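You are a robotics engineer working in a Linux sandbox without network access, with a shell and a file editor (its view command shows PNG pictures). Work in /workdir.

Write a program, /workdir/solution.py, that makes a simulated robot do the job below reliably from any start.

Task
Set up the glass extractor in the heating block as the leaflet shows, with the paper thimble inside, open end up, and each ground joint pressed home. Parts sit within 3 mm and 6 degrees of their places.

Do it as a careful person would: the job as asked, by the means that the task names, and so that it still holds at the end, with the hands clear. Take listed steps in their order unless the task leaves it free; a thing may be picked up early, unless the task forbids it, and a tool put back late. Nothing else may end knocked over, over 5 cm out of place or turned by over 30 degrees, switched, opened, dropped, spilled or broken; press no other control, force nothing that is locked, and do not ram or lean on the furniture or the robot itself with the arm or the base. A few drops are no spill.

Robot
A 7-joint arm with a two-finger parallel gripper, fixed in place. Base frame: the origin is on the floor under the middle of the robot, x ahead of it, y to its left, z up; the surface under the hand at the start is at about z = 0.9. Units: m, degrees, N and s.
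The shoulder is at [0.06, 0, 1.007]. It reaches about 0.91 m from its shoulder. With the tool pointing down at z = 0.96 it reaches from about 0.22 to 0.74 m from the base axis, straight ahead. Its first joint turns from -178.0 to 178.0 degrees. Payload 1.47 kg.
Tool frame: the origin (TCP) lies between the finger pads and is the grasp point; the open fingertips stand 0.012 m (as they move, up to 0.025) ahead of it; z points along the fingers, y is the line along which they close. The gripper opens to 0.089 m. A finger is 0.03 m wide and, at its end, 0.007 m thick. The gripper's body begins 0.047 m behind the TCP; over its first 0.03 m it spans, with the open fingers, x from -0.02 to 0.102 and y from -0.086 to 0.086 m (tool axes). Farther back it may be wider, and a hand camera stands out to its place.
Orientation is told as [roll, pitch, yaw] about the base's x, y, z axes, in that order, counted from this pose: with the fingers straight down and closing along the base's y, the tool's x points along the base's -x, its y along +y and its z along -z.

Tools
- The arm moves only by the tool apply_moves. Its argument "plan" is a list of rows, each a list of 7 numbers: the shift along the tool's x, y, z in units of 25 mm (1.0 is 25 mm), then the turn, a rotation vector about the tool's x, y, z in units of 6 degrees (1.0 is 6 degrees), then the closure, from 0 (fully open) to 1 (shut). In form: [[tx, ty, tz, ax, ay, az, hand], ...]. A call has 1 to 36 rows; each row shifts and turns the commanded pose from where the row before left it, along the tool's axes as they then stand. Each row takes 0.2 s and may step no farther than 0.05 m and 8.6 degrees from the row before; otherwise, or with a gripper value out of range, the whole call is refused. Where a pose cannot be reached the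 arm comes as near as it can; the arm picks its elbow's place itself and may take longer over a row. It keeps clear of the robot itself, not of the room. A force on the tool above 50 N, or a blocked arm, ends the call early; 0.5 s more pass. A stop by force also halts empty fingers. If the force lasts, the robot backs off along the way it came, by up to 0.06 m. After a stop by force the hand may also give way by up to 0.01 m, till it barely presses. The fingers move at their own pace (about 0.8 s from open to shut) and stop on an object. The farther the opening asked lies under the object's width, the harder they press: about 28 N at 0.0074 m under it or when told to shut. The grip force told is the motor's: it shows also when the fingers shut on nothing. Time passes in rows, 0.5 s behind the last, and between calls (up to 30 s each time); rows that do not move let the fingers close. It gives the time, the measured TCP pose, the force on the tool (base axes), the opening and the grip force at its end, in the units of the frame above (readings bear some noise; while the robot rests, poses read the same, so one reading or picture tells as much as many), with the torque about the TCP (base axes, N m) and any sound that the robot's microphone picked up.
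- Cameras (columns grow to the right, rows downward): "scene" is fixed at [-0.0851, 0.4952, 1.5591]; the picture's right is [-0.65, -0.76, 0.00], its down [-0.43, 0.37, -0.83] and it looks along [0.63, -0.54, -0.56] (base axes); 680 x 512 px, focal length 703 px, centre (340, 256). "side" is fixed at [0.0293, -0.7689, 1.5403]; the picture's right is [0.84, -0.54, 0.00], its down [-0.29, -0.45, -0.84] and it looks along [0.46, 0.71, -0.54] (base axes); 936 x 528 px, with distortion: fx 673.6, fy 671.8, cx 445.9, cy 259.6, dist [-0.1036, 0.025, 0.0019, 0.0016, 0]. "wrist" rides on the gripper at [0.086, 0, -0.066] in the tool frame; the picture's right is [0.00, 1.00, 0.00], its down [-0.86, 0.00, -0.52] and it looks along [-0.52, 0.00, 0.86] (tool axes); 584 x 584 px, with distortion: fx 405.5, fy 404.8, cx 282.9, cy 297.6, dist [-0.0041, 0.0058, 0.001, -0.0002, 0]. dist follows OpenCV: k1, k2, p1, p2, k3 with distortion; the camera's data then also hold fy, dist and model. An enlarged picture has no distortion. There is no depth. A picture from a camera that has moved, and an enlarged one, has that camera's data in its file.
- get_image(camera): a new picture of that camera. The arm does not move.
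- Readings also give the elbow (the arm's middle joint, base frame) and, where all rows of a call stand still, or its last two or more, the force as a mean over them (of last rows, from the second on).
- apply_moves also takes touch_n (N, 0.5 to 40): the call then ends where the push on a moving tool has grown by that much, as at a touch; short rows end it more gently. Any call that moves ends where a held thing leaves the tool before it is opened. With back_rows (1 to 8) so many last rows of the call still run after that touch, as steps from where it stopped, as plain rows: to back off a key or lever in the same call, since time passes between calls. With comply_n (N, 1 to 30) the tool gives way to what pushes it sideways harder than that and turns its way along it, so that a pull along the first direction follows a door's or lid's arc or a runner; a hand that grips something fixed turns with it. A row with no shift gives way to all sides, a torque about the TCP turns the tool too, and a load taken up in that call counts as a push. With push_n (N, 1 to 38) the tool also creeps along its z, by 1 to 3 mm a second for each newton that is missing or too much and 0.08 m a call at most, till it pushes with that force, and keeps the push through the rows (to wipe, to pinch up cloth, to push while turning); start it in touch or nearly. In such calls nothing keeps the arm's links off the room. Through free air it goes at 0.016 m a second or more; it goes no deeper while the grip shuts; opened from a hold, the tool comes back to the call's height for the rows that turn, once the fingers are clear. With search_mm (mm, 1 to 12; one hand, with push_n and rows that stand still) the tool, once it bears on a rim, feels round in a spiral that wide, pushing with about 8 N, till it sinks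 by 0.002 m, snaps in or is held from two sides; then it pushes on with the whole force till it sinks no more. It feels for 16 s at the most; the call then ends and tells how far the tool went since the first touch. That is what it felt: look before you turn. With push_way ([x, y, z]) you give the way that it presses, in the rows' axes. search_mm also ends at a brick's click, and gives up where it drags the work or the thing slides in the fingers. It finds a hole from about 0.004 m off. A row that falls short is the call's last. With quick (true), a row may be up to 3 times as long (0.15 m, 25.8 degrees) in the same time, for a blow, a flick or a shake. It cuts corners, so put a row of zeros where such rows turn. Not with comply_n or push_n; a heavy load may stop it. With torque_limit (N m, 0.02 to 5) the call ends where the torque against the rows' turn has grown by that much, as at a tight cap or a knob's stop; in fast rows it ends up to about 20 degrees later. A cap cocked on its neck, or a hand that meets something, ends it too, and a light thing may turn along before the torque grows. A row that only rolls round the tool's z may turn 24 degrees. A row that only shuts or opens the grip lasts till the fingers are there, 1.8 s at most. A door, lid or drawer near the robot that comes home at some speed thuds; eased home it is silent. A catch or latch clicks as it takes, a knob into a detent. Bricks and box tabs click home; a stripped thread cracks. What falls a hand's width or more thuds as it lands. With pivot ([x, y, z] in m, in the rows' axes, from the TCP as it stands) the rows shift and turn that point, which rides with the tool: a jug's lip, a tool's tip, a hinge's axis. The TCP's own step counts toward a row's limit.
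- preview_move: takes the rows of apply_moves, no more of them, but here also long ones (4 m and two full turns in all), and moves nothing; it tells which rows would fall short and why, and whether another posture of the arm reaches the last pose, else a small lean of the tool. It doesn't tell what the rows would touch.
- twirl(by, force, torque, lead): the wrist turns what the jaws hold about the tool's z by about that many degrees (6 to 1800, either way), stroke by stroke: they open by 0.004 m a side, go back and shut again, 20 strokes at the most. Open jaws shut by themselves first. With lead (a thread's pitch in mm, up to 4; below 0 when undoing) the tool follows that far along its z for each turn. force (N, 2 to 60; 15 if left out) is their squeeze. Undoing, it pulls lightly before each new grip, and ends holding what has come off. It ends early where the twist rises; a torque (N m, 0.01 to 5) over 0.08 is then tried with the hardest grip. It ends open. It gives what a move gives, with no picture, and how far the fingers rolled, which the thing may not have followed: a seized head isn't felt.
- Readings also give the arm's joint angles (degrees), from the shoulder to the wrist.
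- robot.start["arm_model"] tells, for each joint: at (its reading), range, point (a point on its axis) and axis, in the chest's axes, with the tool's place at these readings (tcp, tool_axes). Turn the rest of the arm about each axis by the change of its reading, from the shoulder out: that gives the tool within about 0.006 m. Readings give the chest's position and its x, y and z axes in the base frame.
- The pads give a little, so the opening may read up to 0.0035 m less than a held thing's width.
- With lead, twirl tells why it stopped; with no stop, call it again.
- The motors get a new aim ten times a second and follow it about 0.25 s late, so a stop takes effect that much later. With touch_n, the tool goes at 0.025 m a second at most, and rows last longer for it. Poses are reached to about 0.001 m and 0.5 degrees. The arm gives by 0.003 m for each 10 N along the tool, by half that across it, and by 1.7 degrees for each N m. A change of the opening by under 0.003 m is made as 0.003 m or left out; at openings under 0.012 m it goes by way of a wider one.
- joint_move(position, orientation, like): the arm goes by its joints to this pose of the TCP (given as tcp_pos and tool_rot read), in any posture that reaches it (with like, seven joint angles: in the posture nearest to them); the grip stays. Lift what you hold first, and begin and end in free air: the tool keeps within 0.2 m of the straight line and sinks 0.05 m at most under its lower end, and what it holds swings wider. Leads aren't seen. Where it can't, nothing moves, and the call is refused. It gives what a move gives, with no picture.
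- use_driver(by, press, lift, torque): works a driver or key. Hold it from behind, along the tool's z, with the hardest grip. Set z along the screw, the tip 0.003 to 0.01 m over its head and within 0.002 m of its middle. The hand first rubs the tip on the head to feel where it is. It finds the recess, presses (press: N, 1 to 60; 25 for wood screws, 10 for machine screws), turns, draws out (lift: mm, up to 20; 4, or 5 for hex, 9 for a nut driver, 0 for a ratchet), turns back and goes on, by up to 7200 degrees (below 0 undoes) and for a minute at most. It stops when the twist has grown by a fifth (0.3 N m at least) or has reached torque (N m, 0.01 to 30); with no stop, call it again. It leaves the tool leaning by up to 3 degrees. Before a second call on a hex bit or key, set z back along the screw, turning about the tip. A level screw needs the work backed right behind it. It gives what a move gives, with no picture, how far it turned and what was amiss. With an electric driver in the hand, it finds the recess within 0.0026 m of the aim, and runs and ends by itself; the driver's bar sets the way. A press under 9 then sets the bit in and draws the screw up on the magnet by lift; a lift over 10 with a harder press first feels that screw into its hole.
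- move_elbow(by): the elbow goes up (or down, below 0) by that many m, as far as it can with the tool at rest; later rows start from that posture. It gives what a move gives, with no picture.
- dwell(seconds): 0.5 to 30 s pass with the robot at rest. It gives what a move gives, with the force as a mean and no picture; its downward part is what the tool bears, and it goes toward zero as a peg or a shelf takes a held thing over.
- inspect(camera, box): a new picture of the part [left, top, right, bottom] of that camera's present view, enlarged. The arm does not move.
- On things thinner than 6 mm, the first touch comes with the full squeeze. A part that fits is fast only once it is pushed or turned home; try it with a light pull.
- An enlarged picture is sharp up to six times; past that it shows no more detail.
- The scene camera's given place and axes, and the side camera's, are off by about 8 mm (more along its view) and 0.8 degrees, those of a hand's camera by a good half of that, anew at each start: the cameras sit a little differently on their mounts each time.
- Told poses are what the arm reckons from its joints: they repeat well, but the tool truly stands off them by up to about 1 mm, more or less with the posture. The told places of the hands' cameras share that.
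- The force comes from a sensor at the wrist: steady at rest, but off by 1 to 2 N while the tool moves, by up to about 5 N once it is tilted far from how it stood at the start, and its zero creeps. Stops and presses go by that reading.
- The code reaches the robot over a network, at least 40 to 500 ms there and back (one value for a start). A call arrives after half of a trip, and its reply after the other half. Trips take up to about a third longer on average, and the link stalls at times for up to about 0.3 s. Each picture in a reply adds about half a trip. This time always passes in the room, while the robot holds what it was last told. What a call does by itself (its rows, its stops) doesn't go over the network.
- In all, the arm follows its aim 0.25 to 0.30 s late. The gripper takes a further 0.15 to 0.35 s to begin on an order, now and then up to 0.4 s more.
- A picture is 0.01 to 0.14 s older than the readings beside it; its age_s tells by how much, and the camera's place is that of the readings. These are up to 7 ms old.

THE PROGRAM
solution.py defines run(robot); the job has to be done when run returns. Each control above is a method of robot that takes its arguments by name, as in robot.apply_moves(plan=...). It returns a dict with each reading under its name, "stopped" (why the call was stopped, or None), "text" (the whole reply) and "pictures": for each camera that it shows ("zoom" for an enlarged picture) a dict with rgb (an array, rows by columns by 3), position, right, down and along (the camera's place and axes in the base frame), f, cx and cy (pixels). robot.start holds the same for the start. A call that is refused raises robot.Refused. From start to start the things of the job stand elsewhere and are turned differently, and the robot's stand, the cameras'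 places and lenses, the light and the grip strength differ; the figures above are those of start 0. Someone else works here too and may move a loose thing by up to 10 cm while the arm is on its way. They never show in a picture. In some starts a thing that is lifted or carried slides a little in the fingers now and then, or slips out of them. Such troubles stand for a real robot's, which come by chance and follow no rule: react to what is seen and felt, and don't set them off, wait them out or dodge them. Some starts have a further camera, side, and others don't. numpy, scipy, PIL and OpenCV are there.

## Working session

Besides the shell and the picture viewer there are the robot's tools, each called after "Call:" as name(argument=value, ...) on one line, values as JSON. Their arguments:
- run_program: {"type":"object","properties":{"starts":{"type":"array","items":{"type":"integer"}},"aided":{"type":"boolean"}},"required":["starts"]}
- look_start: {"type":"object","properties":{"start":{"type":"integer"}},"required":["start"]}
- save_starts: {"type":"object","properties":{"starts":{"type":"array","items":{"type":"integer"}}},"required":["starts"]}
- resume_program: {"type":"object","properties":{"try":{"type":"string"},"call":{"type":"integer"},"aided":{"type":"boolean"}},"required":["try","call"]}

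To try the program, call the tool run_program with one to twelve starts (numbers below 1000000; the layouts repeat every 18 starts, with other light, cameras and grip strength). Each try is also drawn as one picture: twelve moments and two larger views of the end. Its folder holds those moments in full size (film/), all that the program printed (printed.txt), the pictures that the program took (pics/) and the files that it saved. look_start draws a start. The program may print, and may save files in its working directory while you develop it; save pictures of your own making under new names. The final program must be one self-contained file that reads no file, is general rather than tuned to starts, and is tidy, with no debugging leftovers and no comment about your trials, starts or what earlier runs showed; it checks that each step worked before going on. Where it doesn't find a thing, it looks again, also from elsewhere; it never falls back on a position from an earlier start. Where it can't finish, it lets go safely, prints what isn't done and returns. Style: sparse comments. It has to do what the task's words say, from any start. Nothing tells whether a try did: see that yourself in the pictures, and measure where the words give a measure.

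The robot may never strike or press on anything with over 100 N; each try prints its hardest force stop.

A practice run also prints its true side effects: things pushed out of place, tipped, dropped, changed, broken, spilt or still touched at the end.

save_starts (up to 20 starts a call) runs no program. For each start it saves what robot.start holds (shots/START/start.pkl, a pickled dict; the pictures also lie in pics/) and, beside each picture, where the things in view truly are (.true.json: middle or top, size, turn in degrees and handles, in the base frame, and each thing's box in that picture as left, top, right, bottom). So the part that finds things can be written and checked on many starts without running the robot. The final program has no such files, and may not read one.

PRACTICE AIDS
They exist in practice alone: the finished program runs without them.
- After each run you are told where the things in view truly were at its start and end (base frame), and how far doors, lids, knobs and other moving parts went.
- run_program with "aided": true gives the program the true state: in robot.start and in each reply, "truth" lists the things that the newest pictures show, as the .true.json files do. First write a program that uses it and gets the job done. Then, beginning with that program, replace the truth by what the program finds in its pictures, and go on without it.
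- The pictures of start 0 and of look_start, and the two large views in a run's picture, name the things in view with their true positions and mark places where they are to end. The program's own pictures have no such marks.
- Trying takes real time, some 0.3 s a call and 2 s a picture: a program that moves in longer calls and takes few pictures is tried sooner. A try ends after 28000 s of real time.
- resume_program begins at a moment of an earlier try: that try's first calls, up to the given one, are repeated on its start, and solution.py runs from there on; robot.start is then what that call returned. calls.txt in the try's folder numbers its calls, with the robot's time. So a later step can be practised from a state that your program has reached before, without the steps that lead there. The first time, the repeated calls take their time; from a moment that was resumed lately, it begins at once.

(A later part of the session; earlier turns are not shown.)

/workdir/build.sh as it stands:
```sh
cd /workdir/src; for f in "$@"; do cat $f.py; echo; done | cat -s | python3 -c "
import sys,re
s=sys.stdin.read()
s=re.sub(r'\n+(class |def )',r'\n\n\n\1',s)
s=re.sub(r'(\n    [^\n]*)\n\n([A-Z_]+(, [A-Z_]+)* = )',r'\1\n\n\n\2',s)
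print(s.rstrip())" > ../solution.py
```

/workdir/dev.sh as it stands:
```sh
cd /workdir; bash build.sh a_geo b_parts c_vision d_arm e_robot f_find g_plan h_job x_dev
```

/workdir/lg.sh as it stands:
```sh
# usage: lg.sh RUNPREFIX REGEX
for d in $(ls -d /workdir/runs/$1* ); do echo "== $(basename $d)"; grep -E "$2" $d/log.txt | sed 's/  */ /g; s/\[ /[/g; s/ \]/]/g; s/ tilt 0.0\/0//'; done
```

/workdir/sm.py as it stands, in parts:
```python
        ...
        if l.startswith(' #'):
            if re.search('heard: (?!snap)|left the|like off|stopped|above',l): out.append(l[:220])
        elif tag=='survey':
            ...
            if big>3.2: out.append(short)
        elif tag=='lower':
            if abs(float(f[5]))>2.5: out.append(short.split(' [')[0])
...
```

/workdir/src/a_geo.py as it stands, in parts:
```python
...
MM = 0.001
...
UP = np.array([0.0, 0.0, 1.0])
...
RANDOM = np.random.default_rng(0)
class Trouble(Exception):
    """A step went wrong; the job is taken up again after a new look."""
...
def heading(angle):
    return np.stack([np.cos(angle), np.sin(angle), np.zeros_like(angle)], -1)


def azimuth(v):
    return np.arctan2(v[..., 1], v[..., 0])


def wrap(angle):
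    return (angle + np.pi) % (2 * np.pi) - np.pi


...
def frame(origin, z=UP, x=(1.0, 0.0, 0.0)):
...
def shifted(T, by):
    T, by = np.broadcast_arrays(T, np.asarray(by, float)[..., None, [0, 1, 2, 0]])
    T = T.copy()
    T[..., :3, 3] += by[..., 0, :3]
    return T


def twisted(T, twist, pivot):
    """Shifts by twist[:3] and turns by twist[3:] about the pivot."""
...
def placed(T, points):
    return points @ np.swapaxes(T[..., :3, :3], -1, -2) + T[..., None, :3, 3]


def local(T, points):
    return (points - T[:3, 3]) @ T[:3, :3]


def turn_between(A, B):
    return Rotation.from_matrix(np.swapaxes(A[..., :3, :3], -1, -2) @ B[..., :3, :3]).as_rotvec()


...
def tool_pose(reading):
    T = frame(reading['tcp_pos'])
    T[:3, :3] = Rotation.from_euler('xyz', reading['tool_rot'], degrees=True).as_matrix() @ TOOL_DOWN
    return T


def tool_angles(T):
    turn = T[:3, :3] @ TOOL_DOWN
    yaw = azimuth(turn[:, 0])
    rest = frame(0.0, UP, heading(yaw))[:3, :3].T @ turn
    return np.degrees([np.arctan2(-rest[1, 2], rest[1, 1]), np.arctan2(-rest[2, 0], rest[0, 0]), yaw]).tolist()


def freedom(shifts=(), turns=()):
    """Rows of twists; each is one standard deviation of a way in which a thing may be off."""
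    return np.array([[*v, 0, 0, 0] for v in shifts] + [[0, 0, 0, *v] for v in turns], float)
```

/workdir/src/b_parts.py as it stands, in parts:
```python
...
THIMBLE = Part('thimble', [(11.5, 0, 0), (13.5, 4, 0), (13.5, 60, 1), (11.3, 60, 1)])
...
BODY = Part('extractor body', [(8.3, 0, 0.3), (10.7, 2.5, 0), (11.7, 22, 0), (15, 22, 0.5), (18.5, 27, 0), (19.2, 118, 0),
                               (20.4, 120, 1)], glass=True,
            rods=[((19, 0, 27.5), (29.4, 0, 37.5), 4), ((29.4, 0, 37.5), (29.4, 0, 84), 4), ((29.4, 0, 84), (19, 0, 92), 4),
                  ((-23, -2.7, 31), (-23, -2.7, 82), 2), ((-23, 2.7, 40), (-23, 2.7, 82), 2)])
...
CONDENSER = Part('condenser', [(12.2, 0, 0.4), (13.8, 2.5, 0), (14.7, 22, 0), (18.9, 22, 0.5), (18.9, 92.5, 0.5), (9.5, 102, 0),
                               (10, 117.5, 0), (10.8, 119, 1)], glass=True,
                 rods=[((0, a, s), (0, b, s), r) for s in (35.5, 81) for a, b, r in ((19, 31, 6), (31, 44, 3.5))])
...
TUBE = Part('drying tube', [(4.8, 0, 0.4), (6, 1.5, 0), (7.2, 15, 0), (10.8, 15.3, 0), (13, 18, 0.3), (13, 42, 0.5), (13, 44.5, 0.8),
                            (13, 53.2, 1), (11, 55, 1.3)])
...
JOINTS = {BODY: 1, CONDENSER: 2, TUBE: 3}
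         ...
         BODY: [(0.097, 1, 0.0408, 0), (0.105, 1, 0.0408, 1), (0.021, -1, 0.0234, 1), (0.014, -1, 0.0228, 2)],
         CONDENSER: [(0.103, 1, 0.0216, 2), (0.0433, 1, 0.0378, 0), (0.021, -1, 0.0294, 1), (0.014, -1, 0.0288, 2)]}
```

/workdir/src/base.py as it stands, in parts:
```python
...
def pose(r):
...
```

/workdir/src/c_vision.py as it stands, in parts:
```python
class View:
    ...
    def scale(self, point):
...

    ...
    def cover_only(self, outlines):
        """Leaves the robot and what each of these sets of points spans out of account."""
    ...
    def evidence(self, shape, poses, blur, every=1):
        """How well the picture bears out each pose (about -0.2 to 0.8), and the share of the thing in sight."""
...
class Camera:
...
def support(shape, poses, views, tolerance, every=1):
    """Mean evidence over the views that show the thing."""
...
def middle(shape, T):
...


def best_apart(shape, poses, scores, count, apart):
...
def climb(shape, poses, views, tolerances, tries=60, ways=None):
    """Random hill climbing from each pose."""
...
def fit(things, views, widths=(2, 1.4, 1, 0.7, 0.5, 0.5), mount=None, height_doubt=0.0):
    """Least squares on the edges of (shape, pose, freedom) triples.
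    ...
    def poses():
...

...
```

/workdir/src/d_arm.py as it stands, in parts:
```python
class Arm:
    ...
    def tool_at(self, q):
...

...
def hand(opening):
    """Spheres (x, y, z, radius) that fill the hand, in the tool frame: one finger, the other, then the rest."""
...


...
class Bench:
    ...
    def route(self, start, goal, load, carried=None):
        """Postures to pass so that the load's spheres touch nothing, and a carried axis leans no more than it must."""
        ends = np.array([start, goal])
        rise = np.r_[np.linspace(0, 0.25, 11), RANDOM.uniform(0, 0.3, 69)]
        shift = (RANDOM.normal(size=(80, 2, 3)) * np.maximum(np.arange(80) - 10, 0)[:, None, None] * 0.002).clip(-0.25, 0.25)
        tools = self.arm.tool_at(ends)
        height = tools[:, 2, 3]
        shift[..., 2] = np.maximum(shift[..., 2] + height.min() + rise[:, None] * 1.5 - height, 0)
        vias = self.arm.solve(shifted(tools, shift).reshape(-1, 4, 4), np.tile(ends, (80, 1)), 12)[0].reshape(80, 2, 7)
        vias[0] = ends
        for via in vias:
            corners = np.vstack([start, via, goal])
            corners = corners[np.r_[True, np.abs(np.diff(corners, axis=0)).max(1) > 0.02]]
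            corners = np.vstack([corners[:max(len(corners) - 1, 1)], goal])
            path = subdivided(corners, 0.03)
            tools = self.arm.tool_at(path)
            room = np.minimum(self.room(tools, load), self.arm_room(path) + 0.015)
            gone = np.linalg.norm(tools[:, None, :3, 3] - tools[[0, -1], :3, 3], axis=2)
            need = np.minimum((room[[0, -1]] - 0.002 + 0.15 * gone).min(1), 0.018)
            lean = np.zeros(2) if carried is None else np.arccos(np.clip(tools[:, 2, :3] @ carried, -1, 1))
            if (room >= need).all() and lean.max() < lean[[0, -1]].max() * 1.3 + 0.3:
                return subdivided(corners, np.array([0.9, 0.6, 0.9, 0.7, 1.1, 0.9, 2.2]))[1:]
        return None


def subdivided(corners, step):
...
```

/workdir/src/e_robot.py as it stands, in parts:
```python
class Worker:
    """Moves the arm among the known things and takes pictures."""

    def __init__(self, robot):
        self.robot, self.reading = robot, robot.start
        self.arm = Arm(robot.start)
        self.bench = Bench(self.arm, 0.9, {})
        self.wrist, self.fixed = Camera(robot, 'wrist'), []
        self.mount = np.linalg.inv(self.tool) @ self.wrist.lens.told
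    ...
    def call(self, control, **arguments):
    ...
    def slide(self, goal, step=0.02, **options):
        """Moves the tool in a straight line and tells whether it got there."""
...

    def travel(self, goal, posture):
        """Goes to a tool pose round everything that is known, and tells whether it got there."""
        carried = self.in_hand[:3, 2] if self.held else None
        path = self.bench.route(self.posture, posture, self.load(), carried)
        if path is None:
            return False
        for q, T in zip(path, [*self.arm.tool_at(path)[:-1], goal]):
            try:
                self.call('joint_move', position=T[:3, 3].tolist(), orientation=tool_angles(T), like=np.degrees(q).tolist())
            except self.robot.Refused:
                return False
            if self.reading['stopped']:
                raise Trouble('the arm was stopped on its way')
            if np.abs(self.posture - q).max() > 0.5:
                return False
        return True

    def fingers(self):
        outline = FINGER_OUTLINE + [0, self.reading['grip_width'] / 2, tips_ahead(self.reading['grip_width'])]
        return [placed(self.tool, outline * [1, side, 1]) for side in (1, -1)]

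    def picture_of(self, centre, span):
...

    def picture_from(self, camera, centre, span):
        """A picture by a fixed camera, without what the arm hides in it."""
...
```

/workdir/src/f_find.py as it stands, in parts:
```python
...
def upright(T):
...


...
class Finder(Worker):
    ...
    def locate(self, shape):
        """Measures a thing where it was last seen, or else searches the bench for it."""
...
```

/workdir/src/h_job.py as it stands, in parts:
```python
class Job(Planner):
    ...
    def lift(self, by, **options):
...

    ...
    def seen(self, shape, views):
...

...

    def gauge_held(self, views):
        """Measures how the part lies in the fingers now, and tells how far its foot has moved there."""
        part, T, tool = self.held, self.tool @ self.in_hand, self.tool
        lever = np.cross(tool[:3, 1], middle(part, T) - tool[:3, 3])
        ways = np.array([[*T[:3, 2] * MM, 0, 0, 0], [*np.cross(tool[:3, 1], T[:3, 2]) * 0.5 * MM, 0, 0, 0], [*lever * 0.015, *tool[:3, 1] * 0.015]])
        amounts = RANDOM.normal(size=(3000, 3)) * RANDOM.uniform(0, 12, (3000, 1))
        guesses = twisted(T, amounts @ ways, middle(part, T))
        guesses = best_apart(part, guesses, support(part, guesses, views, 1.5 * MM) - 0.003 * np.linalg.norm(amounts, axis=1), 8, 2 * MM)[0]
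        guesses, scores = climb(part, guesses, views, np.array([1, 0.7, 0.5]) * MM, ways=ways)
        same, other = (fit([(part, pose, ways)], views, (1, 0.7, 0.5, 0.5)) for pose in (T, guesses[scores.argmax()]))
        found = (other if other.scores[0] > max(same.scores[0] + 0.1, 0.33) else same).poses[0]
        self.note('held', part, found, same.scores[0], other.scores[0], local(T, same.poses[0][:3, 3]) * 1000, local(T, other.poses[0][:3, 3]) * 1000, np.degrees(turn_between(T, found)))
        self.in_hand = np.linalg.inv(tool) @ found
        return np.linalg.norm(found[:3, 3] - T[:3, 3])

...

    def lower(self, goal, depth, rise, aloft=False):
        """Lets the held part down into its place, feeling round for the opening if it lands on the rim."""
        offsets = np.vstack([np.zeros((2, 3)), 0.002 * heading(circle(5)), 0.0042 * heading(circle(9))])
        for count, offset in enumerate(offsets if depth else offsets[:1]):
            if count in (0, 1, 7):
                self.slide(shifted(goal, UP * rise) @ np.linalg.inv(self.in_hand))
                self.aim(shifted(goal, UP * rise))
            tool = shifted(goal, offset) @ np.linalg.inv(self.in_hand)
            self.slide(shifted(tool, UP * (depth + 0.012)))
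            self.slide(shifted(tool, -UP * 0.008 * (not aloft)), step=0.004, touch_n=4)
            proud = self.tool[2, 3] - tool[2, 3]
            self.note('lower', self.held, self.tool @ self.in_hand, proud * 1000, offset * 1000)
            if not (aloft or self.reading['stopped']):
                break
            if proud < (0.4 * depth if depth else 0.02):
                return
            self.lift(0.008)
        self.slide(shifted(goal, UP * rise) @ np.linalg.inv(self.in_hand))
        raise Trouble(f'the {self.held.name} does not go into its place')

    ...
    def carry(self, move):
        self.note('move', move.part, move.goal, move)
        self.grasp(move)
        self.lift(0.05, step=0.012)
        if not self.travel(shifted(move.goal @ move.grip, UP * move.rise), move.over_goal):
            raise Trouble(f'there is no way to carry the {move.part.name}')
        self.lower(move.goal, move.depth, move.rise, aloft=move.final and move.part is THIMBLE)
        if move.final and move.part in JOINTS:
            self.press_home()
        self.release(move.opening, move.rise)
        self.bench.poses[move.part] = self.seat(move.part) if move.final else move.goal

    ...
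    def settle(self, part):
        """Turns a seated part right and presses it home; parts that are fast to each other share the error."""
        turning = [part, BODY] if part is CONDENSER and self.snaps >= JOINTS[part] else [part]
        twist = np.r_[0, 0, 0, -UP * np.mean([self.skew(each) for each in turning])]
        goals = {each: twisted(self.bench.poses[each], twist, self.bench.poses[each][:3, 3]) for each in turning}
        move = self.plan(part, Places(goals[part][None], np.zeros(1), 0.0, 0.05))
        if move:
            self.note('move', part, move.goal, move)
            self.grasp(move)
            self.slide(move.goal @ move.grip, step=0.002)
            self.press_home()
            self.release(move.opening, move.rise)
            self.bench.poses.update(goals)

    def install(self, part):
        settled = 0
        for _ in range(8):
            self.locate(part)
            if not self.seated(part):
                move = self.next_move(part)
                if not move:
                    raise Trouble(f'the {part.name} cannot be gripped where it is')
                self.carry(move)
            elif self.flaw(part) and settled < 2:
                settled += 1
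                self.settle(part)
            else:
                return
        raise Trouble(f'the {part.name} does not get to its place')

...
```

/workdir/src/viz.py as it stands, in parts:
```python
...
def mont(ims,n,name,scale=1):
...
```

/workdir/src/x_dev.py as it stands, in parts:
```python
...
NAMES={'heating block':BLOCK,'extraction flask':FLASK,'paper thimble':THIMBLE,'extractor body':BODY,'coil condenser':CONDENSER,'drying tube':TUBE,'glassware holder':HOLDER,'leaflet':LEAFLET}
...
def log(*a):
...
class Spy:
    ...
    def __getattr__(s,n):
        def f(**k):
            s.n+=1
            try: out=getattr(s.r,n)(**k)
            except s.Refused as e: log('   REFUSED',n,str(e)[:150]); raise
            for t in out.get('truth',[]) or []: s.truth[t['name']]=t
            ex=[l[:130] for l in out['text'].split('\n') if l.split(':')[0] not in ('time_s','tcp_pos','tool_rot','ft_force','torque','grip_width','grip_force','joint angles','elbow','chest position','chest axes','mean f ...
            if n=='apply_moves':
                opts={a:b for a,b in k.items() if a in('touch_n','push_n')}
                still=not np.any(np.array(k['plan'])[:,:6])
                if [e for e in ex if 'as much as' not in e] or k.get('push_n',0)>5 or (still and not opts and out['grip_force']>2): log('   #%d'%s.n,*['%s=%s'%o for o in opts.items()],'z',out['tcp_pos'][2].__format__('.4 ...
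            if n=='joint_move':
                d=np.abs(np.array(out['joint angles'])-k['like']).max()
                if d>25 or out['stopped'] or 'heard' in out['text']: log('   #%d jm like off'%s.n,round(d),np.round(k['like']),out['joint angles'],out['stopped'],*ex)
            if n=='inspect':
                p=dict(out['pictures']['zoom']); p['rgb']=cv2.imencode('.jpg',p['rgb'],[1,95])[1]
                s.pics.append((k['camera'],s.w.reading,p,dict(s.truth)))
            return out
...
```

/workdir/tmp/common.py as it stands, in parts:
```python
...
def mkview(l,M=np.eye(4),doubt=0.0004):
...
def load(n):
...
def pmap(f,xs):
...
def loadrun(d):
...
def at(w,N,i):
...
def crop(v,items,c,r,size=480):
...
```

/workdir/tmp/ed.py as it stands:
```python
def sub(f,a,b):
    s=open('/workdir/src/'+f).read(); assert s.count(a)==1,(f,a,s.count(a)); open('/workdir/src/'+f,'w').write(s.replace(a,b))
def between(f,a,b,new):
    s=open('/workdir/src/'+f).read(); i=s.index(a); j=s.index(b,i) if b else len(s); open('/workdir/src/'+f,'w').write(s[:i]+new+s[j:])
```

```bash
cd /workdir && python3 sm.py 022 1700; bash lg.sh 022 'base|snap' | cut -c1-120
```

```text
== 022_start2 23 mv body a75^ s117 w41 c3.2 | 37 base body e[0.7 -0.7 0.2] dyaw 0.4 0.58 | 39 confirm thimble e[-0. 0.1 0.2] 0.29 | 41 mv cond a60^ s68 w38 c4.6 | 43 held condenser e[-1.2 4.8 1.3] dyaw 14.2 tilt 0.6/1 0.48 0.50 [-0. 0. 0.4] [0.7 -0.5 0.5] [0.2 0.2 -0.] | peak MB 740 cpu 100
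== 022_start3 23 mv body a135^ s-7 w23 c10.3 tight | 28 mv body a75v s117 w41 c3.0 | 42 base body e[-0.6 0.1 -0.8] dyaw -0.1 0.64 | 46 mv cond a75^ s64 w38 c3.9 | peak MB 681 cpu 104
== 022_start7 23 mv body a60v s121 w41 c2.6 | 37 base body e[-0.5 1.1 -0.5] dyaw 0.3 0.62 | 41 mv cond a75^ s123 w22 c5.0 | 43 held condenser e[-1.9 -0.3 6.9] dyaw -0.6 tilt 10.9/10 0.26 0.67 [-0. -0.1 -0.1] [-9.7 -15.2 7.9] [-9.1 5.8 -0.] | 44 held condenser e[-1.8 -0.3 6.3] dyaw -0.3 tilt 0.3/2 0.58 0.59 [-0.1 -0.1 -0.5] [-0.1 -0.2 0.9] [-0.1 0.1 0.] | 45 lower condenser 7.05 | peak MB 723 cpu 105
== 022_start8 23 mv body a75^ s117 w41 c2.6 |  REFUSED joint_move it found no way there; nothing moved | 25 trouble block there is no way to carry the extractor body | 32 mv body a60^ s121 w41 c2.7 | 47 base body e[-0.6 -0.2 -0.3] dyaw -0.6 0.52 | 51 mv cond a75^ s123 w22 c5.5 | 55 lower condenser 21.31 | 57 lower condenser 21.04 | 58 lower condenser 20.64 | 59 lower condenser 20.74 | 60 lower condenser 21.24 | 61 lower condenser 21.14 | 62 lower condenser 21.34 | peak MB 720 cpu 121
== 022_start9 16 confirm flask e[0.7 44.8 -16.4] tilt 95.9/0 0.10 | 17 cand 1 0.42 | 25 mv body a75^ s117 w41 c2.7 | 41 base body e[0.4 -0.8 -0.2] dyaw -0.4 0.45 | 45 mv cond a60^ s68 w38 c3.9 | 60 hover tube e[-0.2 -0. 0.3] 0.21 | 62 held tube e[-3.6 -0.9 2.] tilt 0.1/2 0.37 0.37 [0.1 -0. -0.1] [-0. 0. -0.5] [0. 0.1 -0.] | 63 lower tube 17.52 | 64 held tube e[-3.3 -0.7 3.3] tilt 0.2/2 0.38 0.39 [0. -0. -0.2] [1. -0.6 -1.] [0.1 0.1 0.] | 65 lower tube 18.60 | 66 lower tube 18.60 | 67 lower tube 18.60 | 68 lower tube 18.70 | 69 lower tube 5.70 | peak MB 732 cpu 113
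== 022_start10 16 confirm flask e[60.2 26.3 -17.1] tilt 86.6/0 0.04 | 17 cand 0 0.49 | 25 mv body a75^ s117 w41 c7.0 tight | 27 trouble block the fingers met something at the extractor body | 32 mv body a75^ s117 w41 c6.6 tight | 46 base body e[1.6 0.1 -0.3] dyaw -1.1 0.55 | 50 mv cond a90v s58 w38 c3.3 | 55 mv cond a60v s68 w38 c4.2 | peak MB 702 cpu 119
== 022_start10
 #209 push_n=22 z 1.0973 F [-1.1, 0.3, 18.4] M [0.04, 0.3, 0.03] w 0.0404 27.80 heard: snap
46 t354 p99 base body e[1.6 0.1 -0.3] dyaw -1.1 0.55
 #327 push_n=22 z 1.2055 F [0.2, 0.2, 17.8] M [0.12, -0.08, 0.04] w 0.0216 28.50 heard: snap
 #366 push_n=22 z 1.2350 F [0.5, 0.1, 19.2] M [0.09, 0.14, 0.0] w 0.0260 27.90 heard: snap
== 022_start2
 #147 push_n=22 z 1.0971 F [-4.2, 1.1, 19.1] M [0.05, 0.51, -0.03] w 0.0391 27.60 heard: snap
37 t316 p68 base body e[0.7 -0.7 0.2] dyaw 0.4 0.58
 #239 push_n=22 z 1.2023 F [-0.7, 1.0, 18.5] M [-0.12, -0.06, -0.03] w 0.0215 27.20 heard: snap
 #274 push_n=22 z 1.2319 F [-0.6, 0.6, 20.9] M [-0.2, 0.02, -0.03] w 0.0261 28.20 heard: snap
== 022_start3
 #179 push_n=22 z 1.0993 F [-0.1, 1.5, 19.0] M [0.33, 0.29, -0.07] w 0.0405 27.70 heard: snap
42 t338 p78 base body e[-0.6 0.1 -0.8] dyaw -0.1 0.64
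 #268 push_n=22 z 1.2047 F [0.4, 0.0, 18.0] M [0.06, -0.13, 0.05] w 0.0207 27.10 heard: snap
 #312 push_n=22 z 1.2339 F [-0.2, -0.3, 19.3] M [0.07, 0.04, 0.04] w 0.0261 28.30 heard: snap
== 022_start7
 #150 push_n=30 z 1.0951 F [-3.6, -1.5, 27.4] M [0.01, 0.16, 0.0] w 0.0405 28.10 heard: snap
37 t361 p68 base body e[-0.5 1.1 -0.5] dyaw 0.3 0.62
 #247 push_n=22 z 1.2029 F [0.2, -1.0, 19.5] M [0.13, 0.02, -0.03] w 0.0211 28.20 heard: snap
 #285 push_n=22 z 1.2336 F [-0.8, -1.2, 19.3] M [0.06, 0.12, 0.01] w 0.0260 27.90 heard: snap
== 022_start8
 #207 push_n=22 z 1.0978 F [-0.9, -0.4, 18.9] M [-0.04, 0.35, 0.0] w 0.0405 26.50 heard: snap
47 t376 p87 base body e[-0.6 -0.2 -0.3] dyaw -0.6 0.52
 #330 push_n=22 z 1.2019 F [1.2, 0.1, 18.2] M [0.0, 0.08, -0.02] w 0.0213 27.10 heard: snap
 #389 push_n=22 z 1.2353 F [0.2, -0.3, 19.0] M [-0.03, 0.16, 0.02] w 0.0255 26.30 heard: snap
== 022_start9
 #178 push_n=22 z 1.0970 F [-2.9, -0.1, 19.3] M [0.03, 0.38, 0.02] w 0.0403 28.00 heard: snap
41 t333 p92 base body e[0.4 -0.8 -0.2] dyaw -0.4 0.45
 #287 push_n=22 z 1.2072 F [0.0, -0.2, 17.8] M [-0.05, -0.1, 0.03] w 0.0217 27.40 heard: snap
 #372 push_n=22 z 1.2356 F [-1.2, -0.4, 19.1] M [0.03, 0.05, 0.07] w 0.0255 27.50 heard: snap
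```

```bash
cd /workdir && bash lg.sh 022_start9 '^(3[0-9]|4[4-9]|5[0-9]|6[0-4]|7[0-9]) |#(2[5-9]|3[0-2])' | cut -c1-170; bash lg.sh 022_start8 '^(2[3-6]|5[0-6]|6[3-9]|7.) |REFU' | cut -c1-170
```

```text
== 022_start9
30 t239 p75 confirm body e[0.8 -1.3 -0.2] dyaw -0.9 0.48
31 t239 p75 move body a0v s120 w41 c1.4 to [0.587 0.078 0.977]
32 t249 p76 hover body e[0.8 -1.3 -0.2] dyaw -0.9 0.51
33 t262 p79 held body e[-0.7 -0.2 -0.4] dyaw -0.5 tilt 0.4/0 0.69 0.69 [-0.1 0. -0.2] [-0.4 0.2 -0.5] [0. 0. -0.]
34 t267 p79 lower body 0.98 [0. 0. 0.]
35 t292 p83 confirm body e[0.4 -0.8 -0.2] dyaw -0.4 0.65
36 t305 p85 confirm thimble e[0.9 -0.6 -0.2] 0.58
37 t305 p85 move thimble a60^ s73 w27 c3.6 to [0.587 0.078 1.056]
38 t318 p86 hover thimble e[0.9 -0.6 -0.2] 0.54
39 t331 p89 held thimble e[0. 0.1 -1.] tilt 2.9/3 0.44 0.56 [-1.2 1.2 -0.3] [-2. 2. -1.2] [2.1 2.1 0.]
44 t350 p95 confirm condenser e[0.5 -0.9 -0.3] dyaw 0.6 tilt 90.2/90 0.77
45 t350 p95 move condenser a60^ s68 w38 c3.9 to [0.628 -0.137 0.914]
46 t361 p96 hover condenser e[0.5 -0.9 -0.3] dyaw 0.6 tilt 90.2/90 0.72
47 t378 p99 held condenser e[-0.9 -0.3 -0.4] dyaw -2.5 tilt 0.1/0 0.64 0.66 [0.3 -0.2 -0.5] [1.2 -0.7 -0.8] [-0.1 -0.1 0.]
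48 t384 p99 lower condenser -0.14 [0. 0. 0.]
49 t404 p103 confirm condenser e[0.6 0.2 0.3] dyaw -0.1 0.75
50 t404 p103 move condenser a15^ s131 w22 c2.0 to [0.587 0.078 1.075]
51 t412 p104 hover condenser e[0.6 0.2 0.3] dyaw -0.1 0.41
 #276 z 1.0460 F [0.3, -0.2, 0.2] M [-0.01, 0.03, 0.01] w 0.0217 27.60
52 t425 p107 held condenser e[1.2 0.9 -0.1] dyaw 4.3 tilt 0.6/1 0.95 0.96 [-0. 0.7 -0.1] [-0. 0.7 -1.] [0.4 0. 0.]
53 t431 p107 lower condenser 1.61 [0. 0. 0.]
 #287 push_n=22 z 1.2072 F [0.0, -0.2, 17.8] M [-0.05, -0.1, 0.03] w 0.0217 27.40 heard: snap
54 t454 p111 confirm condenser e[0.2 -0.4 -0.7] dyaw -0.3 0.81
55 t454 p111 move condenser a15^ s131 w22 c1.7 to [0.587 0.078 1.075]
56 t461 p112 hover condenser e[0.2 -0.4 -0.7] dyaw -0.3 0.57
 #308 z 1.2060 F [-0.3, -0.1, -0.4] M [0.0, -0.05, 0.03] w 0.0217 27.70
57 t489 p116 confirm condenser e[0.4 0.1 -0.7] dyaw -0.4 0.75
58 t503 p118 confirm tube e[-0.2 -0. 0.3] 0.36
59 t503 p118 move tube a15^ s55 w26 c1.6 to [0.587 0.078 1.179]
60 t510 p119 hover tube e[-0.2 -0. 0.3] 0.21
61 t523 p122 held tube e[-3.2 -0.9 3.1] tilt 2.1/0 0.29 0.40 [-0.1 0.1 -0.3] [-3.8 2.2 3.1] [1. 1.7 0.]
62 t526 p125 held tube e[-3.6 -0.9 2.] tilt 0.1/2 0.37 0.37 [0.1 -0. -0.1] [-0. 0. -0.5] [0. 0.1 -0.]
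63 t530 p125 lower tube 17.52 [0. 0. 0.]
64 t532 p128 held tube e[-3.3 -0.7 3.3] tilt 0.2/2 0.38 0.39 [0. -0. -0.2] [1. -0.6 -1.] [0.1 0.1 0.]
70 t563 p130 confirm tube e[0.6 -0.7 -0.7] 0.51
== 022_start8
23 t170 p46 move body a75^ s117 w41 c2.6 to [0.553 -0.061 0.914]
24 t181 p47 hover body e[0.3 0. -1.3] dyaw 0.3 tilt 89.5/89 0.68
 REFUSED joint_move it found no way there; nothing moved
25 t193 p47 trouble block there is no way to carry the extractor body
26 t201 p50 held body e[0.4 0.4 -0.5] dyaw 1.5 tilt 88.9/87 0.67 0.69 [0.6 -1. -0.2] [1.6 -2.7 -0.8] [-0.7 -0.4 -0.]
50 t398 p90 confirm condenser e[0.2 0.3 -0.8] dyaw 2.1 tilt 90.6/90 0.93
51 t398 p90 move condenser a75^ s123 w22 c5.5 to [0.56 -0.146 0.914]
52 t405 p91 hover condenser e[0.2 0.3 -0.8] dyaw 2.1 tilt 90.6/90 0.78
53 t419 p94 held condenser e[1.8 -1.8 -1.3] dyaw 1.9 tilt 23.0/27 -0.16 0.55 [-0.1 0. 0.6] [-47.2 10.1 10.4] [4.8 22.2 0.]
54 t423 p97 held condenser e[1.8 -0.6 -1.8] dyaw 2.5 tilt 0.3/5 0.49 0.58 [0.6 -0.1 0.1] [0.4 -0.1 1.8] [-0. -0.2 0.]
55 t428 p97 lower condenser 21.31 [0. 0. 0.]
56 t429 p100 held condenser e[1.9 -1. -0.7] dyaw 1.9 tilt 0.4/5 0.50 0.57 [-0.1 0. -0.2] [0.2 -0.1 1.6] [0. 0.1 0.]
63 t454 p103 held condenser e[2.3 -1.3 -2.] dyaw 2.8 tilt 0.7/5 0.51 0.56 [0.4 -0.1 0.3] [0.8 -0.2 2.8] [-0. -0.1 -0.]
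64 t460 p103 lower condenser 1.31 [4.2 0. 0.]
65 t478 p107 confirm condenser e[-0.2 -0.2 0.2] dyaw 0.4 0.88
66 t478 p107 move condenser a0v s127 w22 c1.8 to [0.509 0.129 1.075]
67 t490 p108 hover condenser e[-0.2 -0.2 0.2] dyaw 0.4 0.51
68 t502 p111 held condenser e[-0.7 0.7 -0.2] dyaw -3.1 tilt 0.2/0 0.82 0.84 [0.2 0.2 -0.3] [0.8 0.7 1.1] [0.1 -0.1 -0.]
69 t507 p111 lower condenser 1.11 [0. 0. 0.]
70 t530 p115 confirm condenser e[0.6 -0. -0.8] dyaw 0.2 0.95
71 t530 p115 move condenser a15^ s131 w22 c1.7 to [0.509 0.129 1.075]
72 t539 p116 hover condenser e[0.6 -0. -0.8] dyaw 0.2 0.54
73 t570 p120 confirm condenser e[0.8 -0.2 -0.8] dyaw -0.2 0.88
74 t582 p122 confirm tube e[-0.4 -0. 0.2] 0.39
75 t582 p122 move tube a15^ s55 w26 c1.6 to [0.509 0.129 1.179]
76 t589 p123 hover tube e[-0.4 -0. 0.2] 0.30
77 t605 p126 held tube e[0.6 -0.4 -0.4] tilt 0.3/0 0.31 0.34 [-0.2 -0. -0.3] [-20.5 -0. -1.1] [0. -0.1 -0.]
78 t610 p126 lower tube 1.39 [0. 0. 0.]
79 t624 p128 confirm tube e[0.2 0.3 -0.8] 0.48
```

```bash
cd /workdir && cat > tmp/t37.py <<'E'
exec(open('tmp/common.py').read())
import glob
rows=[]
for run in sorted(glob.glob('/workdir/runs/02[012]*/log.pkl')):
    st,L,N=pickle.load(open(run,'rb')); prev=None
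    for i,x in enumerate(N):
        if x[0]=='held' and x[1] in('condenser','extractor body') and N[i-1][0]=='hover' and upright(N[i-1][2]):
            tn={'condenser':'coil condenser'}.get(x[1],x[1]); t=L[x[3]-1][3][tn]; t0=L[N[i-1][3]-1][3][tn]
            y=x[7][1,:3]; a=np.degrees(azimuth(y)); e0=np.degrees(wrap(azimuth(N[i-1][2][:3,0])-np.radians(t0['yaw'])))
            e=np.degrees(wrap(azimuth(x[2][:3,0])-np.radians(t['yaw'])))
            rows.append((x[1][-4:],round((a+e0)%180),round(L[x[3]-1][1]['grip_width']*1000,1),round(e-e0,1)))
for r in sorted(rows): print(*r,end=' | ')
E
python3 tmp/t37.py; echo; grep -n -i -B2 -A1 "refus" runs/022_start8/calls.txt | cut -c1-330; bash lg.sh 022_start10 '^(2[4-9]|3[0-3]) |#1[0-4]' | cut -c1-200
```

```text
body 44 39.1 0.5 | body 44 39.1 0.6 | body 45 39.3 -0.9 | body 59 40.3 0.4 | body 60 40.5 -0.1 | body 60 40.5 -0.1 | body 104 39.1 0.2 | body 134 39.1 -0.6 | body 134 39.1 0.4 | body 136 39.3 -0.8 | body 149 40.5 0.1 | body 150 40.4 0.1 | body 151 40.5 -0.7 | body 165 39.2 -0.2 | nser 0 21.7 4.4 | nser 15 20.7 0.1 | nser 16 20.7 -0.1 | nser 30 21.5 -0.3 | nser 60 21.1 -0.9 | nser 106 21.6 -0.3 | nser 135 21.3 -3.5 | nser 150 21.6 -0.2 | nser 151 21.6 -0.0 | nser 165 20.4 -2.3 | nser 165 20.7 -0.0 | nser 165 20.8 -0.1 | 
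== 022_start10
 #101 z 0.9900 F [0.1, 0.0, -0.1] M [0.01, -0.03, 0.01] w 0.0308 27.30
24 t185 p64 confirm body e[0.9 -0.1 -0.9] dyaw 0.1 tilt 89.6/89 0.55
25 t185 p64 move body a75^ s117 w41 c7.0 tight to [0.456 -0.12 0.914]
26 t191 p65 hover body e[0.9 -0.1 -0.9] dyaw 0.1 tilt 89.6/89 0.54
27 t196 p65 trouble block the fingers met something at the extractor body
28 t202 p67 confirm block e[1.1 -0. -0.3] dyaw -0.5 0.67
29 t224 p73 confirm holder e[1. 0.3 -0.3] dyaw -0.3 1.17
30 t233 p75 confirm flask e[1. 0.2 0.2] 0.45
31 t238 p77 confirm body e[1.6 0. -0.1] dyaw -0.0 tilt 89.7/89 0.57
32 t238 p77 move body a75^ s117 w41 c6.6 tight to [0.456 -0.12 0.914]
33 t246 p78 hover body e[1.6 0. -0.1] dyaw -0.0 tilt 89.7/89 0.55
```

```bash
cd /workdir && cat > tmp/t38.py <<'E'
exec(open('tmp/common.py').read())
import glob
def one(run):
    w,L,N=loadrun(os.path.dirname(run)); out=[]
    for i,x in enumerate(N):
        if x[0]=='held' and x[1] in('condenser','extractor body') and N[i-1][0]=='hover' and upright(N[i-1][2]):
            s,T,n,M=at(w,N,i); t=L[n-1][3][{'condenser':'coil condenser'}.get(x[1],x[1])]
            k=len(w.robot.start['pictures']); vs=[mkview(l,M) for l in L[n-k:n]]
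            f=fit([(s,T,freedom(np.eye(3)*0.5*MM))],vs,(1,0.7,0.5,0.5))
            e=lambda T: np.degrees(wrap(azimuth(T[:3,0])-np.radians(t['yaw'])))
            turns=np.radians(np.arange(-15,15.1,0.5)); P=f.poses[0]@frame(0.0,UP,heading(turns)); r=''
            for V in [f.views]+[[v] for v in f.views]:
                sc=support(s.arms,P,V,0.5*MM); sc=np.convolve(sc,np.ones(5)/5,'same'); r+=' %.1f(%.2f%+.2f)'%(e(P[sc.argmax()]),sc.max(),sc[30]-sc.max())
            out.append('%s %s was %.1f ->%s'%(x[1][-4:],run.split('/')[-2][1:],e(T),r))
    return out
print('\n'.join(sorted(sum(pmap(one,sorted(glob.glob('/workdir/runs/02[12]*/log.pkl'))),[]))))
E
python3 tmp/t38.py; grep -n "joint_move" runs/022_start8/calls.txt | sed -n 44,52p | cut -c1-260
```

```text
body 21_start0 was -1.2 -> -0.2(0.50-0.01) -2.2(0.41-0.00) 1.3(0.63-0.03) -0.2(0.39-0.01)
body 21_start1 was 0.5 -> -5.0(0.33-0.02) -4.5(0.35-0.04) 0.0(0.27-0.01) 9.5(0.43-0.14)
body 21_start3 was -1.0 -> 2.5(0.50-0.03) 2.5(0.46-0.02) 3.5(0.47-0.04) 2.5(0.47-0.04)
body 21_start4 was -0.1 -> -3.1(0.31-0.01) 0.4(0.25-0.00) -5.1(0.41-0.16) -4.1(0.35-0.02)
body 21_start5 was 0.0 -> 2.0(0.61-0.01) -1.5(0.39-0.00) 2.5(0.69-0.01) 4.5(0.65-0.04)
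body 22_start10 was -0.1 -> -2.1(0.72-0.02) -2.1(0.37-0.06) -0.6(0.81-0.00) -0.1(0.82+0.00)
body 22_start2 was -0.4 -> 0.6(0.28-0.01) -0.4(0.25+0.00) -6.9(0.41-0.07) -6.4(0.31-0.14)
body 22_start3 was -0.1 -> 4.4(0.49-0.07) 5.4(0.45-0.15) 4.4(0.45-0.02) 3.4(0.49-0.06)
body 22_start7 was -0.9 -> -0.4(0.48-0.00) 2.6(0.40-0.01) -0.4(0.29-0.00) 0.1(0.64-0.00)
body 22_start8 was -0.2 -> -0.2(0.39+0.00) -0.2(0.15+0.00) -0.2(0.37+0.00) 1.3(0.59-0.02)
body 22_start9 was -0.5 -> 2.0(0.33-0.05) 5.5(0.36-0.10) 1.5(0.28-0.05) 1.5(0.31-0.03)
nser 21_start0 was -2.6 -> -0.6(0.25-0.12) -0.6(0.47-0.31) 8.4(0.53-0.64) -0.6(0.34-0.03)
nser 21_start1 was -0.2 -> -1.2(0.96-0.02) 14.8(-0.06-0.01) -1.2(1.05-0.04) -0.7(0.94-0.01)
nser 21_start3 was 0.2 -> -0.8(0.23-0.03) -0.8(0.56-0.06) 10.2(0.19-0.19) -1.8(0.06-0.03)
nser 21_start4 was 0.1 -> 0.1(0.85+0.00) 0.1(0.99+0.00) 0.6(0.72-0.01) -0.4(0.66-0.01)
nser 21_start5 was -0.0 -> -1.5(0.59-0.19) 15.0(-0.04-0.10) -2.0(0.77-0.31) -1.0(0.55-0.09)
nser 22_start10 was 0.7 -> -12.8(0.10-0.18) -12.8(0.09-0.22) 7.2(0.13-0.04) 7.7(0.09-0.15)
nser 22_start2 was -0.1 -> 1.4(0.63-0.01) -6.1(-0.07+0.00) 1.4(0.52-0.02) 1.9(0.83-0.04)
nser 22_start3 was -0.1 -> -1.1(0.25-0.02) -1.1(0.60-0.05) 10.9(0.18-0.16) -2.1(0.07-0.02)
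nser 22_start7 was -0.1 -> -1.1(0.82-0.03) -0.6(0.93-0.02) -2.1(0.84-0.11) -0.6(0.56-0.01)
nser 22_start8 was -3.1 -> 1.9(0.71-0.29) 0.9(0.10-0.17) 0.9(0.90-0.11) 3.4(0.78-0.53)
nser 22_start9 was 4.3 -> -0.7(0.73-0.52) -0.7(0.29-0.80) -2.2(0.88-0.41) 0.3(0.88-0.26)
100:100 170.0 s joint_move
103:103 178.3 s joint_move
104:104 180.6 s joint_move
110:110 189.4 s joint_move
111:111 191.2 s joint_move
112:112 193.0 s joint_move
113:113 196.0 s joint_move
114:114 198.7 s joint_move
115:115 199.8 s joint_move
```

```bash
cd /workdir && python3 - <<'E'
exec(open('/workdir/tmp/ed.py').read())
between('h_job.py','    def gauge_held(','    def lower(','''    def views_of_held(self):
        centre = middle(self.held, self.tool @ self.in_hand)
        return [self.picture_of(centre, self.held.span + 0.025),
                *(self.picture_from(camera, centre, self.held.span + 0.03) for camera in self.fixed)]

    def gauge_held(self, views, trust):
        """Measures how the part lies in the fingers, and tells how far its foot has moved there.

        A new pose has to score better than the old one by trust.
        """
        part, T, tool = self.held, self.tool @ self.in_hand, self.tool
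        axis, jaws, lever = T[:3, 2], tool[:3, 1], middle(part, T) - tool[:3, 3]
        across = np.cross(jaws, axis)
        ways = np.vstack([freedom([axis * MM, across * 0.5 * MM]),
                          *(np.r_[np.cross(turn, lever), turn] for turn in (jaws * 0.02, across * 0.004))])
        amounts = RANDOM.normal(size=(5000, 4)) * RANDOM.uniform(0, 1, (5000, 1)) * [10, 10, 18, 5]
        guesses = twisted(T, amounts @ ways, middle(part, T))
        scores = support(part, guesses, views, 1.5 * MM) - 0.003 * np.linalg.norm(amounts, axis=1)
        guesses, scores = climb(part, best_apart(part, guesses, scores, 12, 2 * MM)[0], views,
                                np.array([1.4, 1, 0.7, 0.5]) * MM, ways=ways)
        same, other = (fit([(part, pose, ways)], views, (1, 0.7, 0.5, 0.5)) for pose in (T, guesses[scores.argmax()]))
        found = (other if other.scores[0] > max(same.scores[0] + trust, 0.33) else same).poses[0]
        self.note('held', part, found, same.scores[0], other.scores[0], local(T, same.poses[0][:3, 3]) * 1000, local(T, other.poses[0][:3, 3]) * 1000, np.degrees(turn_between(T, found)))
        self.in_hand = np.linalg.inv(tool) @ found
        return np.linalg.norm(found[:3, 3] - T[:3, 3])

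    def aim(self, goal, doubtful):
        """Brings the held part, wherever it now lies in the fingers, to this pose."""
        part = self.held
        for _ in range(3):
            tool = goal @ np.linalg.inv(self.in_hand)
            room = self.bench.room(np.array([tool, shifted(tool, -UP * 0.02)]), hand(self.held_width)).min()
            if room < -0.001 or not self.slide(tool):
                raise Trouble(f'the {part.name} has slid too far in the fingers')
            views = self.views_of_held()
            if self.gauge_held(views, 0.04 if doubtful else 0.17) < 0.002:
                break
            doubtful = True
        if part is THIMBLE and goal[2, 3] > self.bench.level + 0.12:
            for view in views:
                view.cover_only([placed(goal, part.skin)])
            self.note('base', BODY, self.bench.poses[BODY], self.seen(BODY, views))
            if self.seen(BODY, views) < 0.22:
                raise Trouble(f'the {BODY.name} is no longer under the thimble')

''')
sub('h_job.py','''                self.slide(shifted(goal, UP * rise) @ np.linalg.inv(self.in_hand))
                self.aim(shifted(goal, UP * rise))
''','''                self.aim(shifted(goal, UP * rise), doubtful=count > 0)
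''')
sub('h_job.py','''        self.lift(0.05, step=0.012)
''','''        self.lift(0.05, step=0.012)
        if not upright(self.ends[0]):
            self.gauge_held(self.views_of_held(), 0.17)
''')
sub('h_job.py','''        if move.final and move.part in JOINTS:
''','''        # The condenser cannot be turned by itself once it is fast, so it is pressed only after a look at its turn.
        if move.final and move.part in (BODY, TUBE):
''')
sub('h_job.py','self.slide(move.goal @ move.grip, step=0.002)','self.slide(shifted(move.goal @ move.grip, UP * MM), step=0.0003)')
sub('h_job.py','settled < 2','settled < 3')
sub('h_job.py','''        for _ in range(8):
            self.locate(part)''','''        for _ in range(10):
            self.locate(part)''')
between('e_robot.py','    def travel(','    def fingers(','''    def travel(self, goal, posture):
        """Goes to a tool pose round everything that is known, and tells whether it got there."""
        for stride in (1, 0.35):
            path = self.bench.route(self.posture, posture, self.load(), self.in_hand[:3, 2] if self.held else None)
            if path is None:
                return False
            path = subdivided(path, stride * STRIDES)[1:]
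            with suppress(self.robot.Refused):
                if all(self.swing(T, q) for q, T in zip(path, [*self.arm.tool_at(path)[:-1], goal])):
                    return True
        return False

    def swing(self, goal, posture):
        self.call('joint_move', position=goal[:3, 3].tolist(), orientation=tool_angles(goal),
                  like=np.degrees(posture).tolist())
        if self.reading['stopped']:
            raise Trouble('the arm was stopped on its way')
        return np.abs(self.posture - posture).max() < 0.5

''')
sub('e_robot.py','class Worker:','''STRIDES = np.array([0.9, 0.6, 0.9, 0.7, 1.1, 0.9, 2.2])


class Worker:''')
sub('d_arm.py','return subdivided(corners, np.array([0.9, 0.6, 0.9, 0.7, 1.1, 0.9, 2.2]))[1:]','return corners')
sub('x_dev.py',"log('   REFUSED',n,str(e)[:150])","log('   REFUSED',n,str(e)[:150],s.w.reading['joint angles'],np.round(k.get('like',0)),s.w.reading['tcp_pos'],np.round(k.get('position',0),3).tolist())")
sub('x_dev.py',"or k.get('push_n',0)>5","or (ex and k.get('touch_n',0)>5) or k.get('push_n',0)>5")
sub('b_parts.py','CONDENSER: [(0.103, 1, 0.0216, 2)','CONDENSER: [(0.103, 1, 0.0216, 3)')
E
cat > tmp/t39.py <<'E'
exec(open('tmp/common.py').read())
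import glob
def one(run):
    w,L,N=loadrun(os.path.dirname(run)); out=[]
    for i,x in enumerate(N):
        if x[0]=='held' and N[i-1][0] in('hover','held','lower') and not (run.split('/')[-2].startswith('021') and x[1]=='drying tube' and N[i-1][0]!='hover'):
            s,T,n,M=at(w,N,i); t=L[n-1][3][[k for k,v in NAMES.items() if v is s][0]]
            k=len(w.robot.start['pictures']); vs=[mkview(l,M) for l in L[n-k:n]]
            w.reading=L[n-1][1]; w.held=s; w.in_hand=x[7]
            def note(tag,p,f,a,b,c,d,e):
                cc=placed(f,np.array([{BODY:[0.004,0,0.06],CONDENSER:[0,0.0125,0.0595]}.get(s,s.middle[0])]))[0]-t['centre']; tl=np.degrees(np.arccos(f[2,2]))
                if b>a+0.04 and b>0.33 or abs(tl-t['tilt'])>1.6: out.append('%s %s %d %.2f %.2f move%.1f err%.1f tilt %.1f/%d'%(run.split('/')[-2][1:],s.name[-4:],i,a,b,np.linalg.norm(d),1000*np.linalg.norm(cc),tl,t['tilt']))
            w.note=note; w.gauge_held(vs,0.04)
    return out
print('\n'.join(sum(pmap(one,sorted(glob.glob('/workdir/runs/02[12]*/log.pkl'))),[])))
E
python3 tmp/t39.py
```

```text
21_start0 nser 42 0.40 0.66 move15.6 err1.0 tilt 8.0/8
21_start0 nser 57 0.51 0.57 move3.2 err3.3 tilt 1.1/1
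21_start0 nser 62 0.73 0.87 move5.9 err1.3 tilt 3.3/3
21_start0 nser 64 0.73 0.86 move5.8 err0.8 tilt 3.3/3
21_start0 tube 84 0.30 0.35 move3.1 err2.4 tilt 2.3/0
21_start1 body 25 0.37 0.63 move1.7 err1.3 tilt 1.1/1
21_start3 nser 60 0.57 0.64 move9.4 err5.8 tilt 2.7/0
21_start4 body 25 0.53 0.61 move7.5 err3.0 tilt 2.6/1
21_start4 nser 42 0.33 0.90 move22.5 err0.6 tilt 10.8/11
21_start5 body 46 0.61 0.65 move3.0 err2.8 tilt 0.9/0
21_start5 nser 58 0.41 0.58 move2.4 err2.3 tilt 0.2/0
21_start5 nser 64 0.30 0.41 move2.7 err3.1 tilt 0.6/0
21_start5 tube 131 0.42 0.65 move3.4 err3.8 tilt 3.7/0
22_start3 body 30 0.46 0.51 move2.5 err2.0 tilt 0.6/0
22_start3 nser 53 0.59 0.65 move2.8 err3.3 tilt 1.5/0
22_start3 tube 59 0.45 0.51 move2.8 err3.4 tilt 0.7/0
22_start7 mble 36 0.64 0.68 move1.1 err1.6 tilt 0.9/0
22_start7 nser 43 0.25 0.72 move20.4 err6.3 tilt 11.0/10
22_start7 nser 44 0.58 0.63 move1.5 err7.5 tilt 0.6/2
22_start8 body 34 0.46 0.59 move9.2 err0.6 tilt 5.5/5
22_start8 nser 53 -0.15 0.53 move53.7 err2.2 tilt 25.0/27
22_start8 nser 54 0.48 0.63 move6.8 err0.8 tilt 4.4/5
22_start8 nser 56 0.50 0.56 move6.2 err0.9 tilt 4.5/5
22_start8 nser 63 0.47 0.59 move6.6 err0.4 tilt 5.0/5
22_start8 tube 77 0.30 0.44 move19.5 err9.9 tilt 21.0/0
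22_start9 body 27 0.59 0.70 move7.1 err1.6 tilt 4.0/4
22_start9 nser 47 0.63 0.68 move1.2 err1.5 tilt 0.4/0
22_start9 tube 61 0.29 0.41 move6.9 err7.2 tilt 3.1/0
22_start9 tube 62 0.38 0.37 move0.9 err4.2 tilt 0.1/2
22_start9 tube 64 0.39 0.37 move8.1 err4.8 tilt 0.2/2
```

```bash
cd /workdir && cat > tmp/t34.py <<'E'
exec(open('tmp/common.py').read())
ims=[]
for run,i in (('022_start8',77),('022_start9',61),('022_start3',59)):
    w,L,N=loadrun(run); s,T,n,M=at(w,N,i); t=L[n-1][3].get('drying tube'); tool=tool_pose(L[n-1][1])
    H=N[i-1][2]; 
    T=frame(np.array(t['centre'])-UP*0.0275+UP*(w.bench.level-0.9)); vs=[mkview(l,M) for l in L[n-3:n]]
    f=fit([(s,T,freedom(np.eye(3)*MM))],vs,(1,0.7,0.5,0.5)); T=f.poses[0]
    print([np.round(v.evidence(s,T[None],0.5*MM*v.scale(T[:3,3])),2).ravel() for v in f.views])
    for v in f.views[:2]: ims.append(crop(v,[(s,T)],middle(s,T),0.04,400))
mont(ims,6,'tmp/a.png',0.8)
E
python3 tmp/t34.py
```

```text
[array([0.07, 0.58]), array([0.03, 0.18]), array([0.29, 0.48])]
[array([-0.  ,  0.63]), array([0.2 , 0.23]), array([0.08, 0.19])]
[array([0.24, 0.63]), array([0.06, 0.21]), array([0.1 , 0.19])]
```

View /workdir/tmp/a.png

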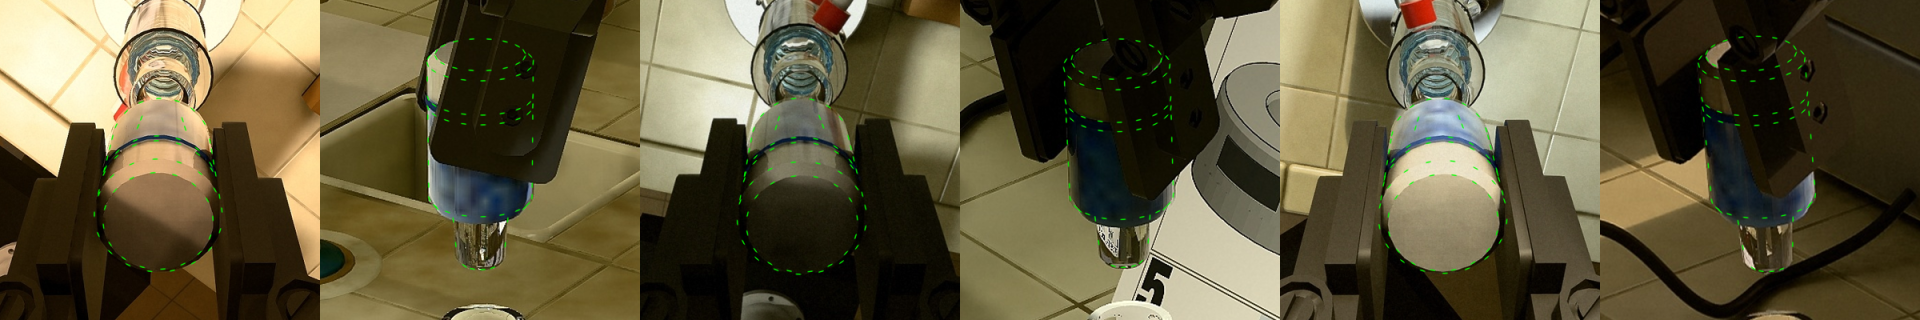

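```bash
cd /workdir && python3 - <<'E'
exec(open('/workdir/tmp/ed.py').read())
sub('h_job.py','''    def gauge_held(self, views, trust):
        """Measures how the part lies in the fingers, and tells how far its foot has moved there.

        A new pose has to score better than the old one by trust.
        """
''','''    def gauge_held(self, views, doubtful=False):
        """Measures how the part lies in the fingers, and tells how far its foot has moved there."""
''')
sub('h_job.py','''        found = (other if''','''        # The fingers hide much of a short part, so it takes more to give up the old pose there.
        trust = (0.04 if doubtful else 0.12) * (BODY.length / part.length) ** 2
        found = (other if''')
sub('h_job.py','self.gauge_held(views, 0.04 if doubtful else 0.17)','self.gauge_held(views, doubtful)')
sub('h_job.py','self.gauge_held(self.views_of_held(), 0.17)','self.gauge_held(self.views_of_held())')
E
sed -i "s/        elif tag=='lower':/        elif tag=='base':\n            if float(f[-1])<0.35: out.append(short)\n        elif tag=='lower':/" sm.py
sed -i "s/'heard: (?!snap)|left the|like off|stopped|above'/'heard: (?!snap)|left the|like off|stopped|above|touch_n=8'/" sm.py
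bash dev.sh; rm -rf runs/02[012]*/pics
```

```text
(no output)
```

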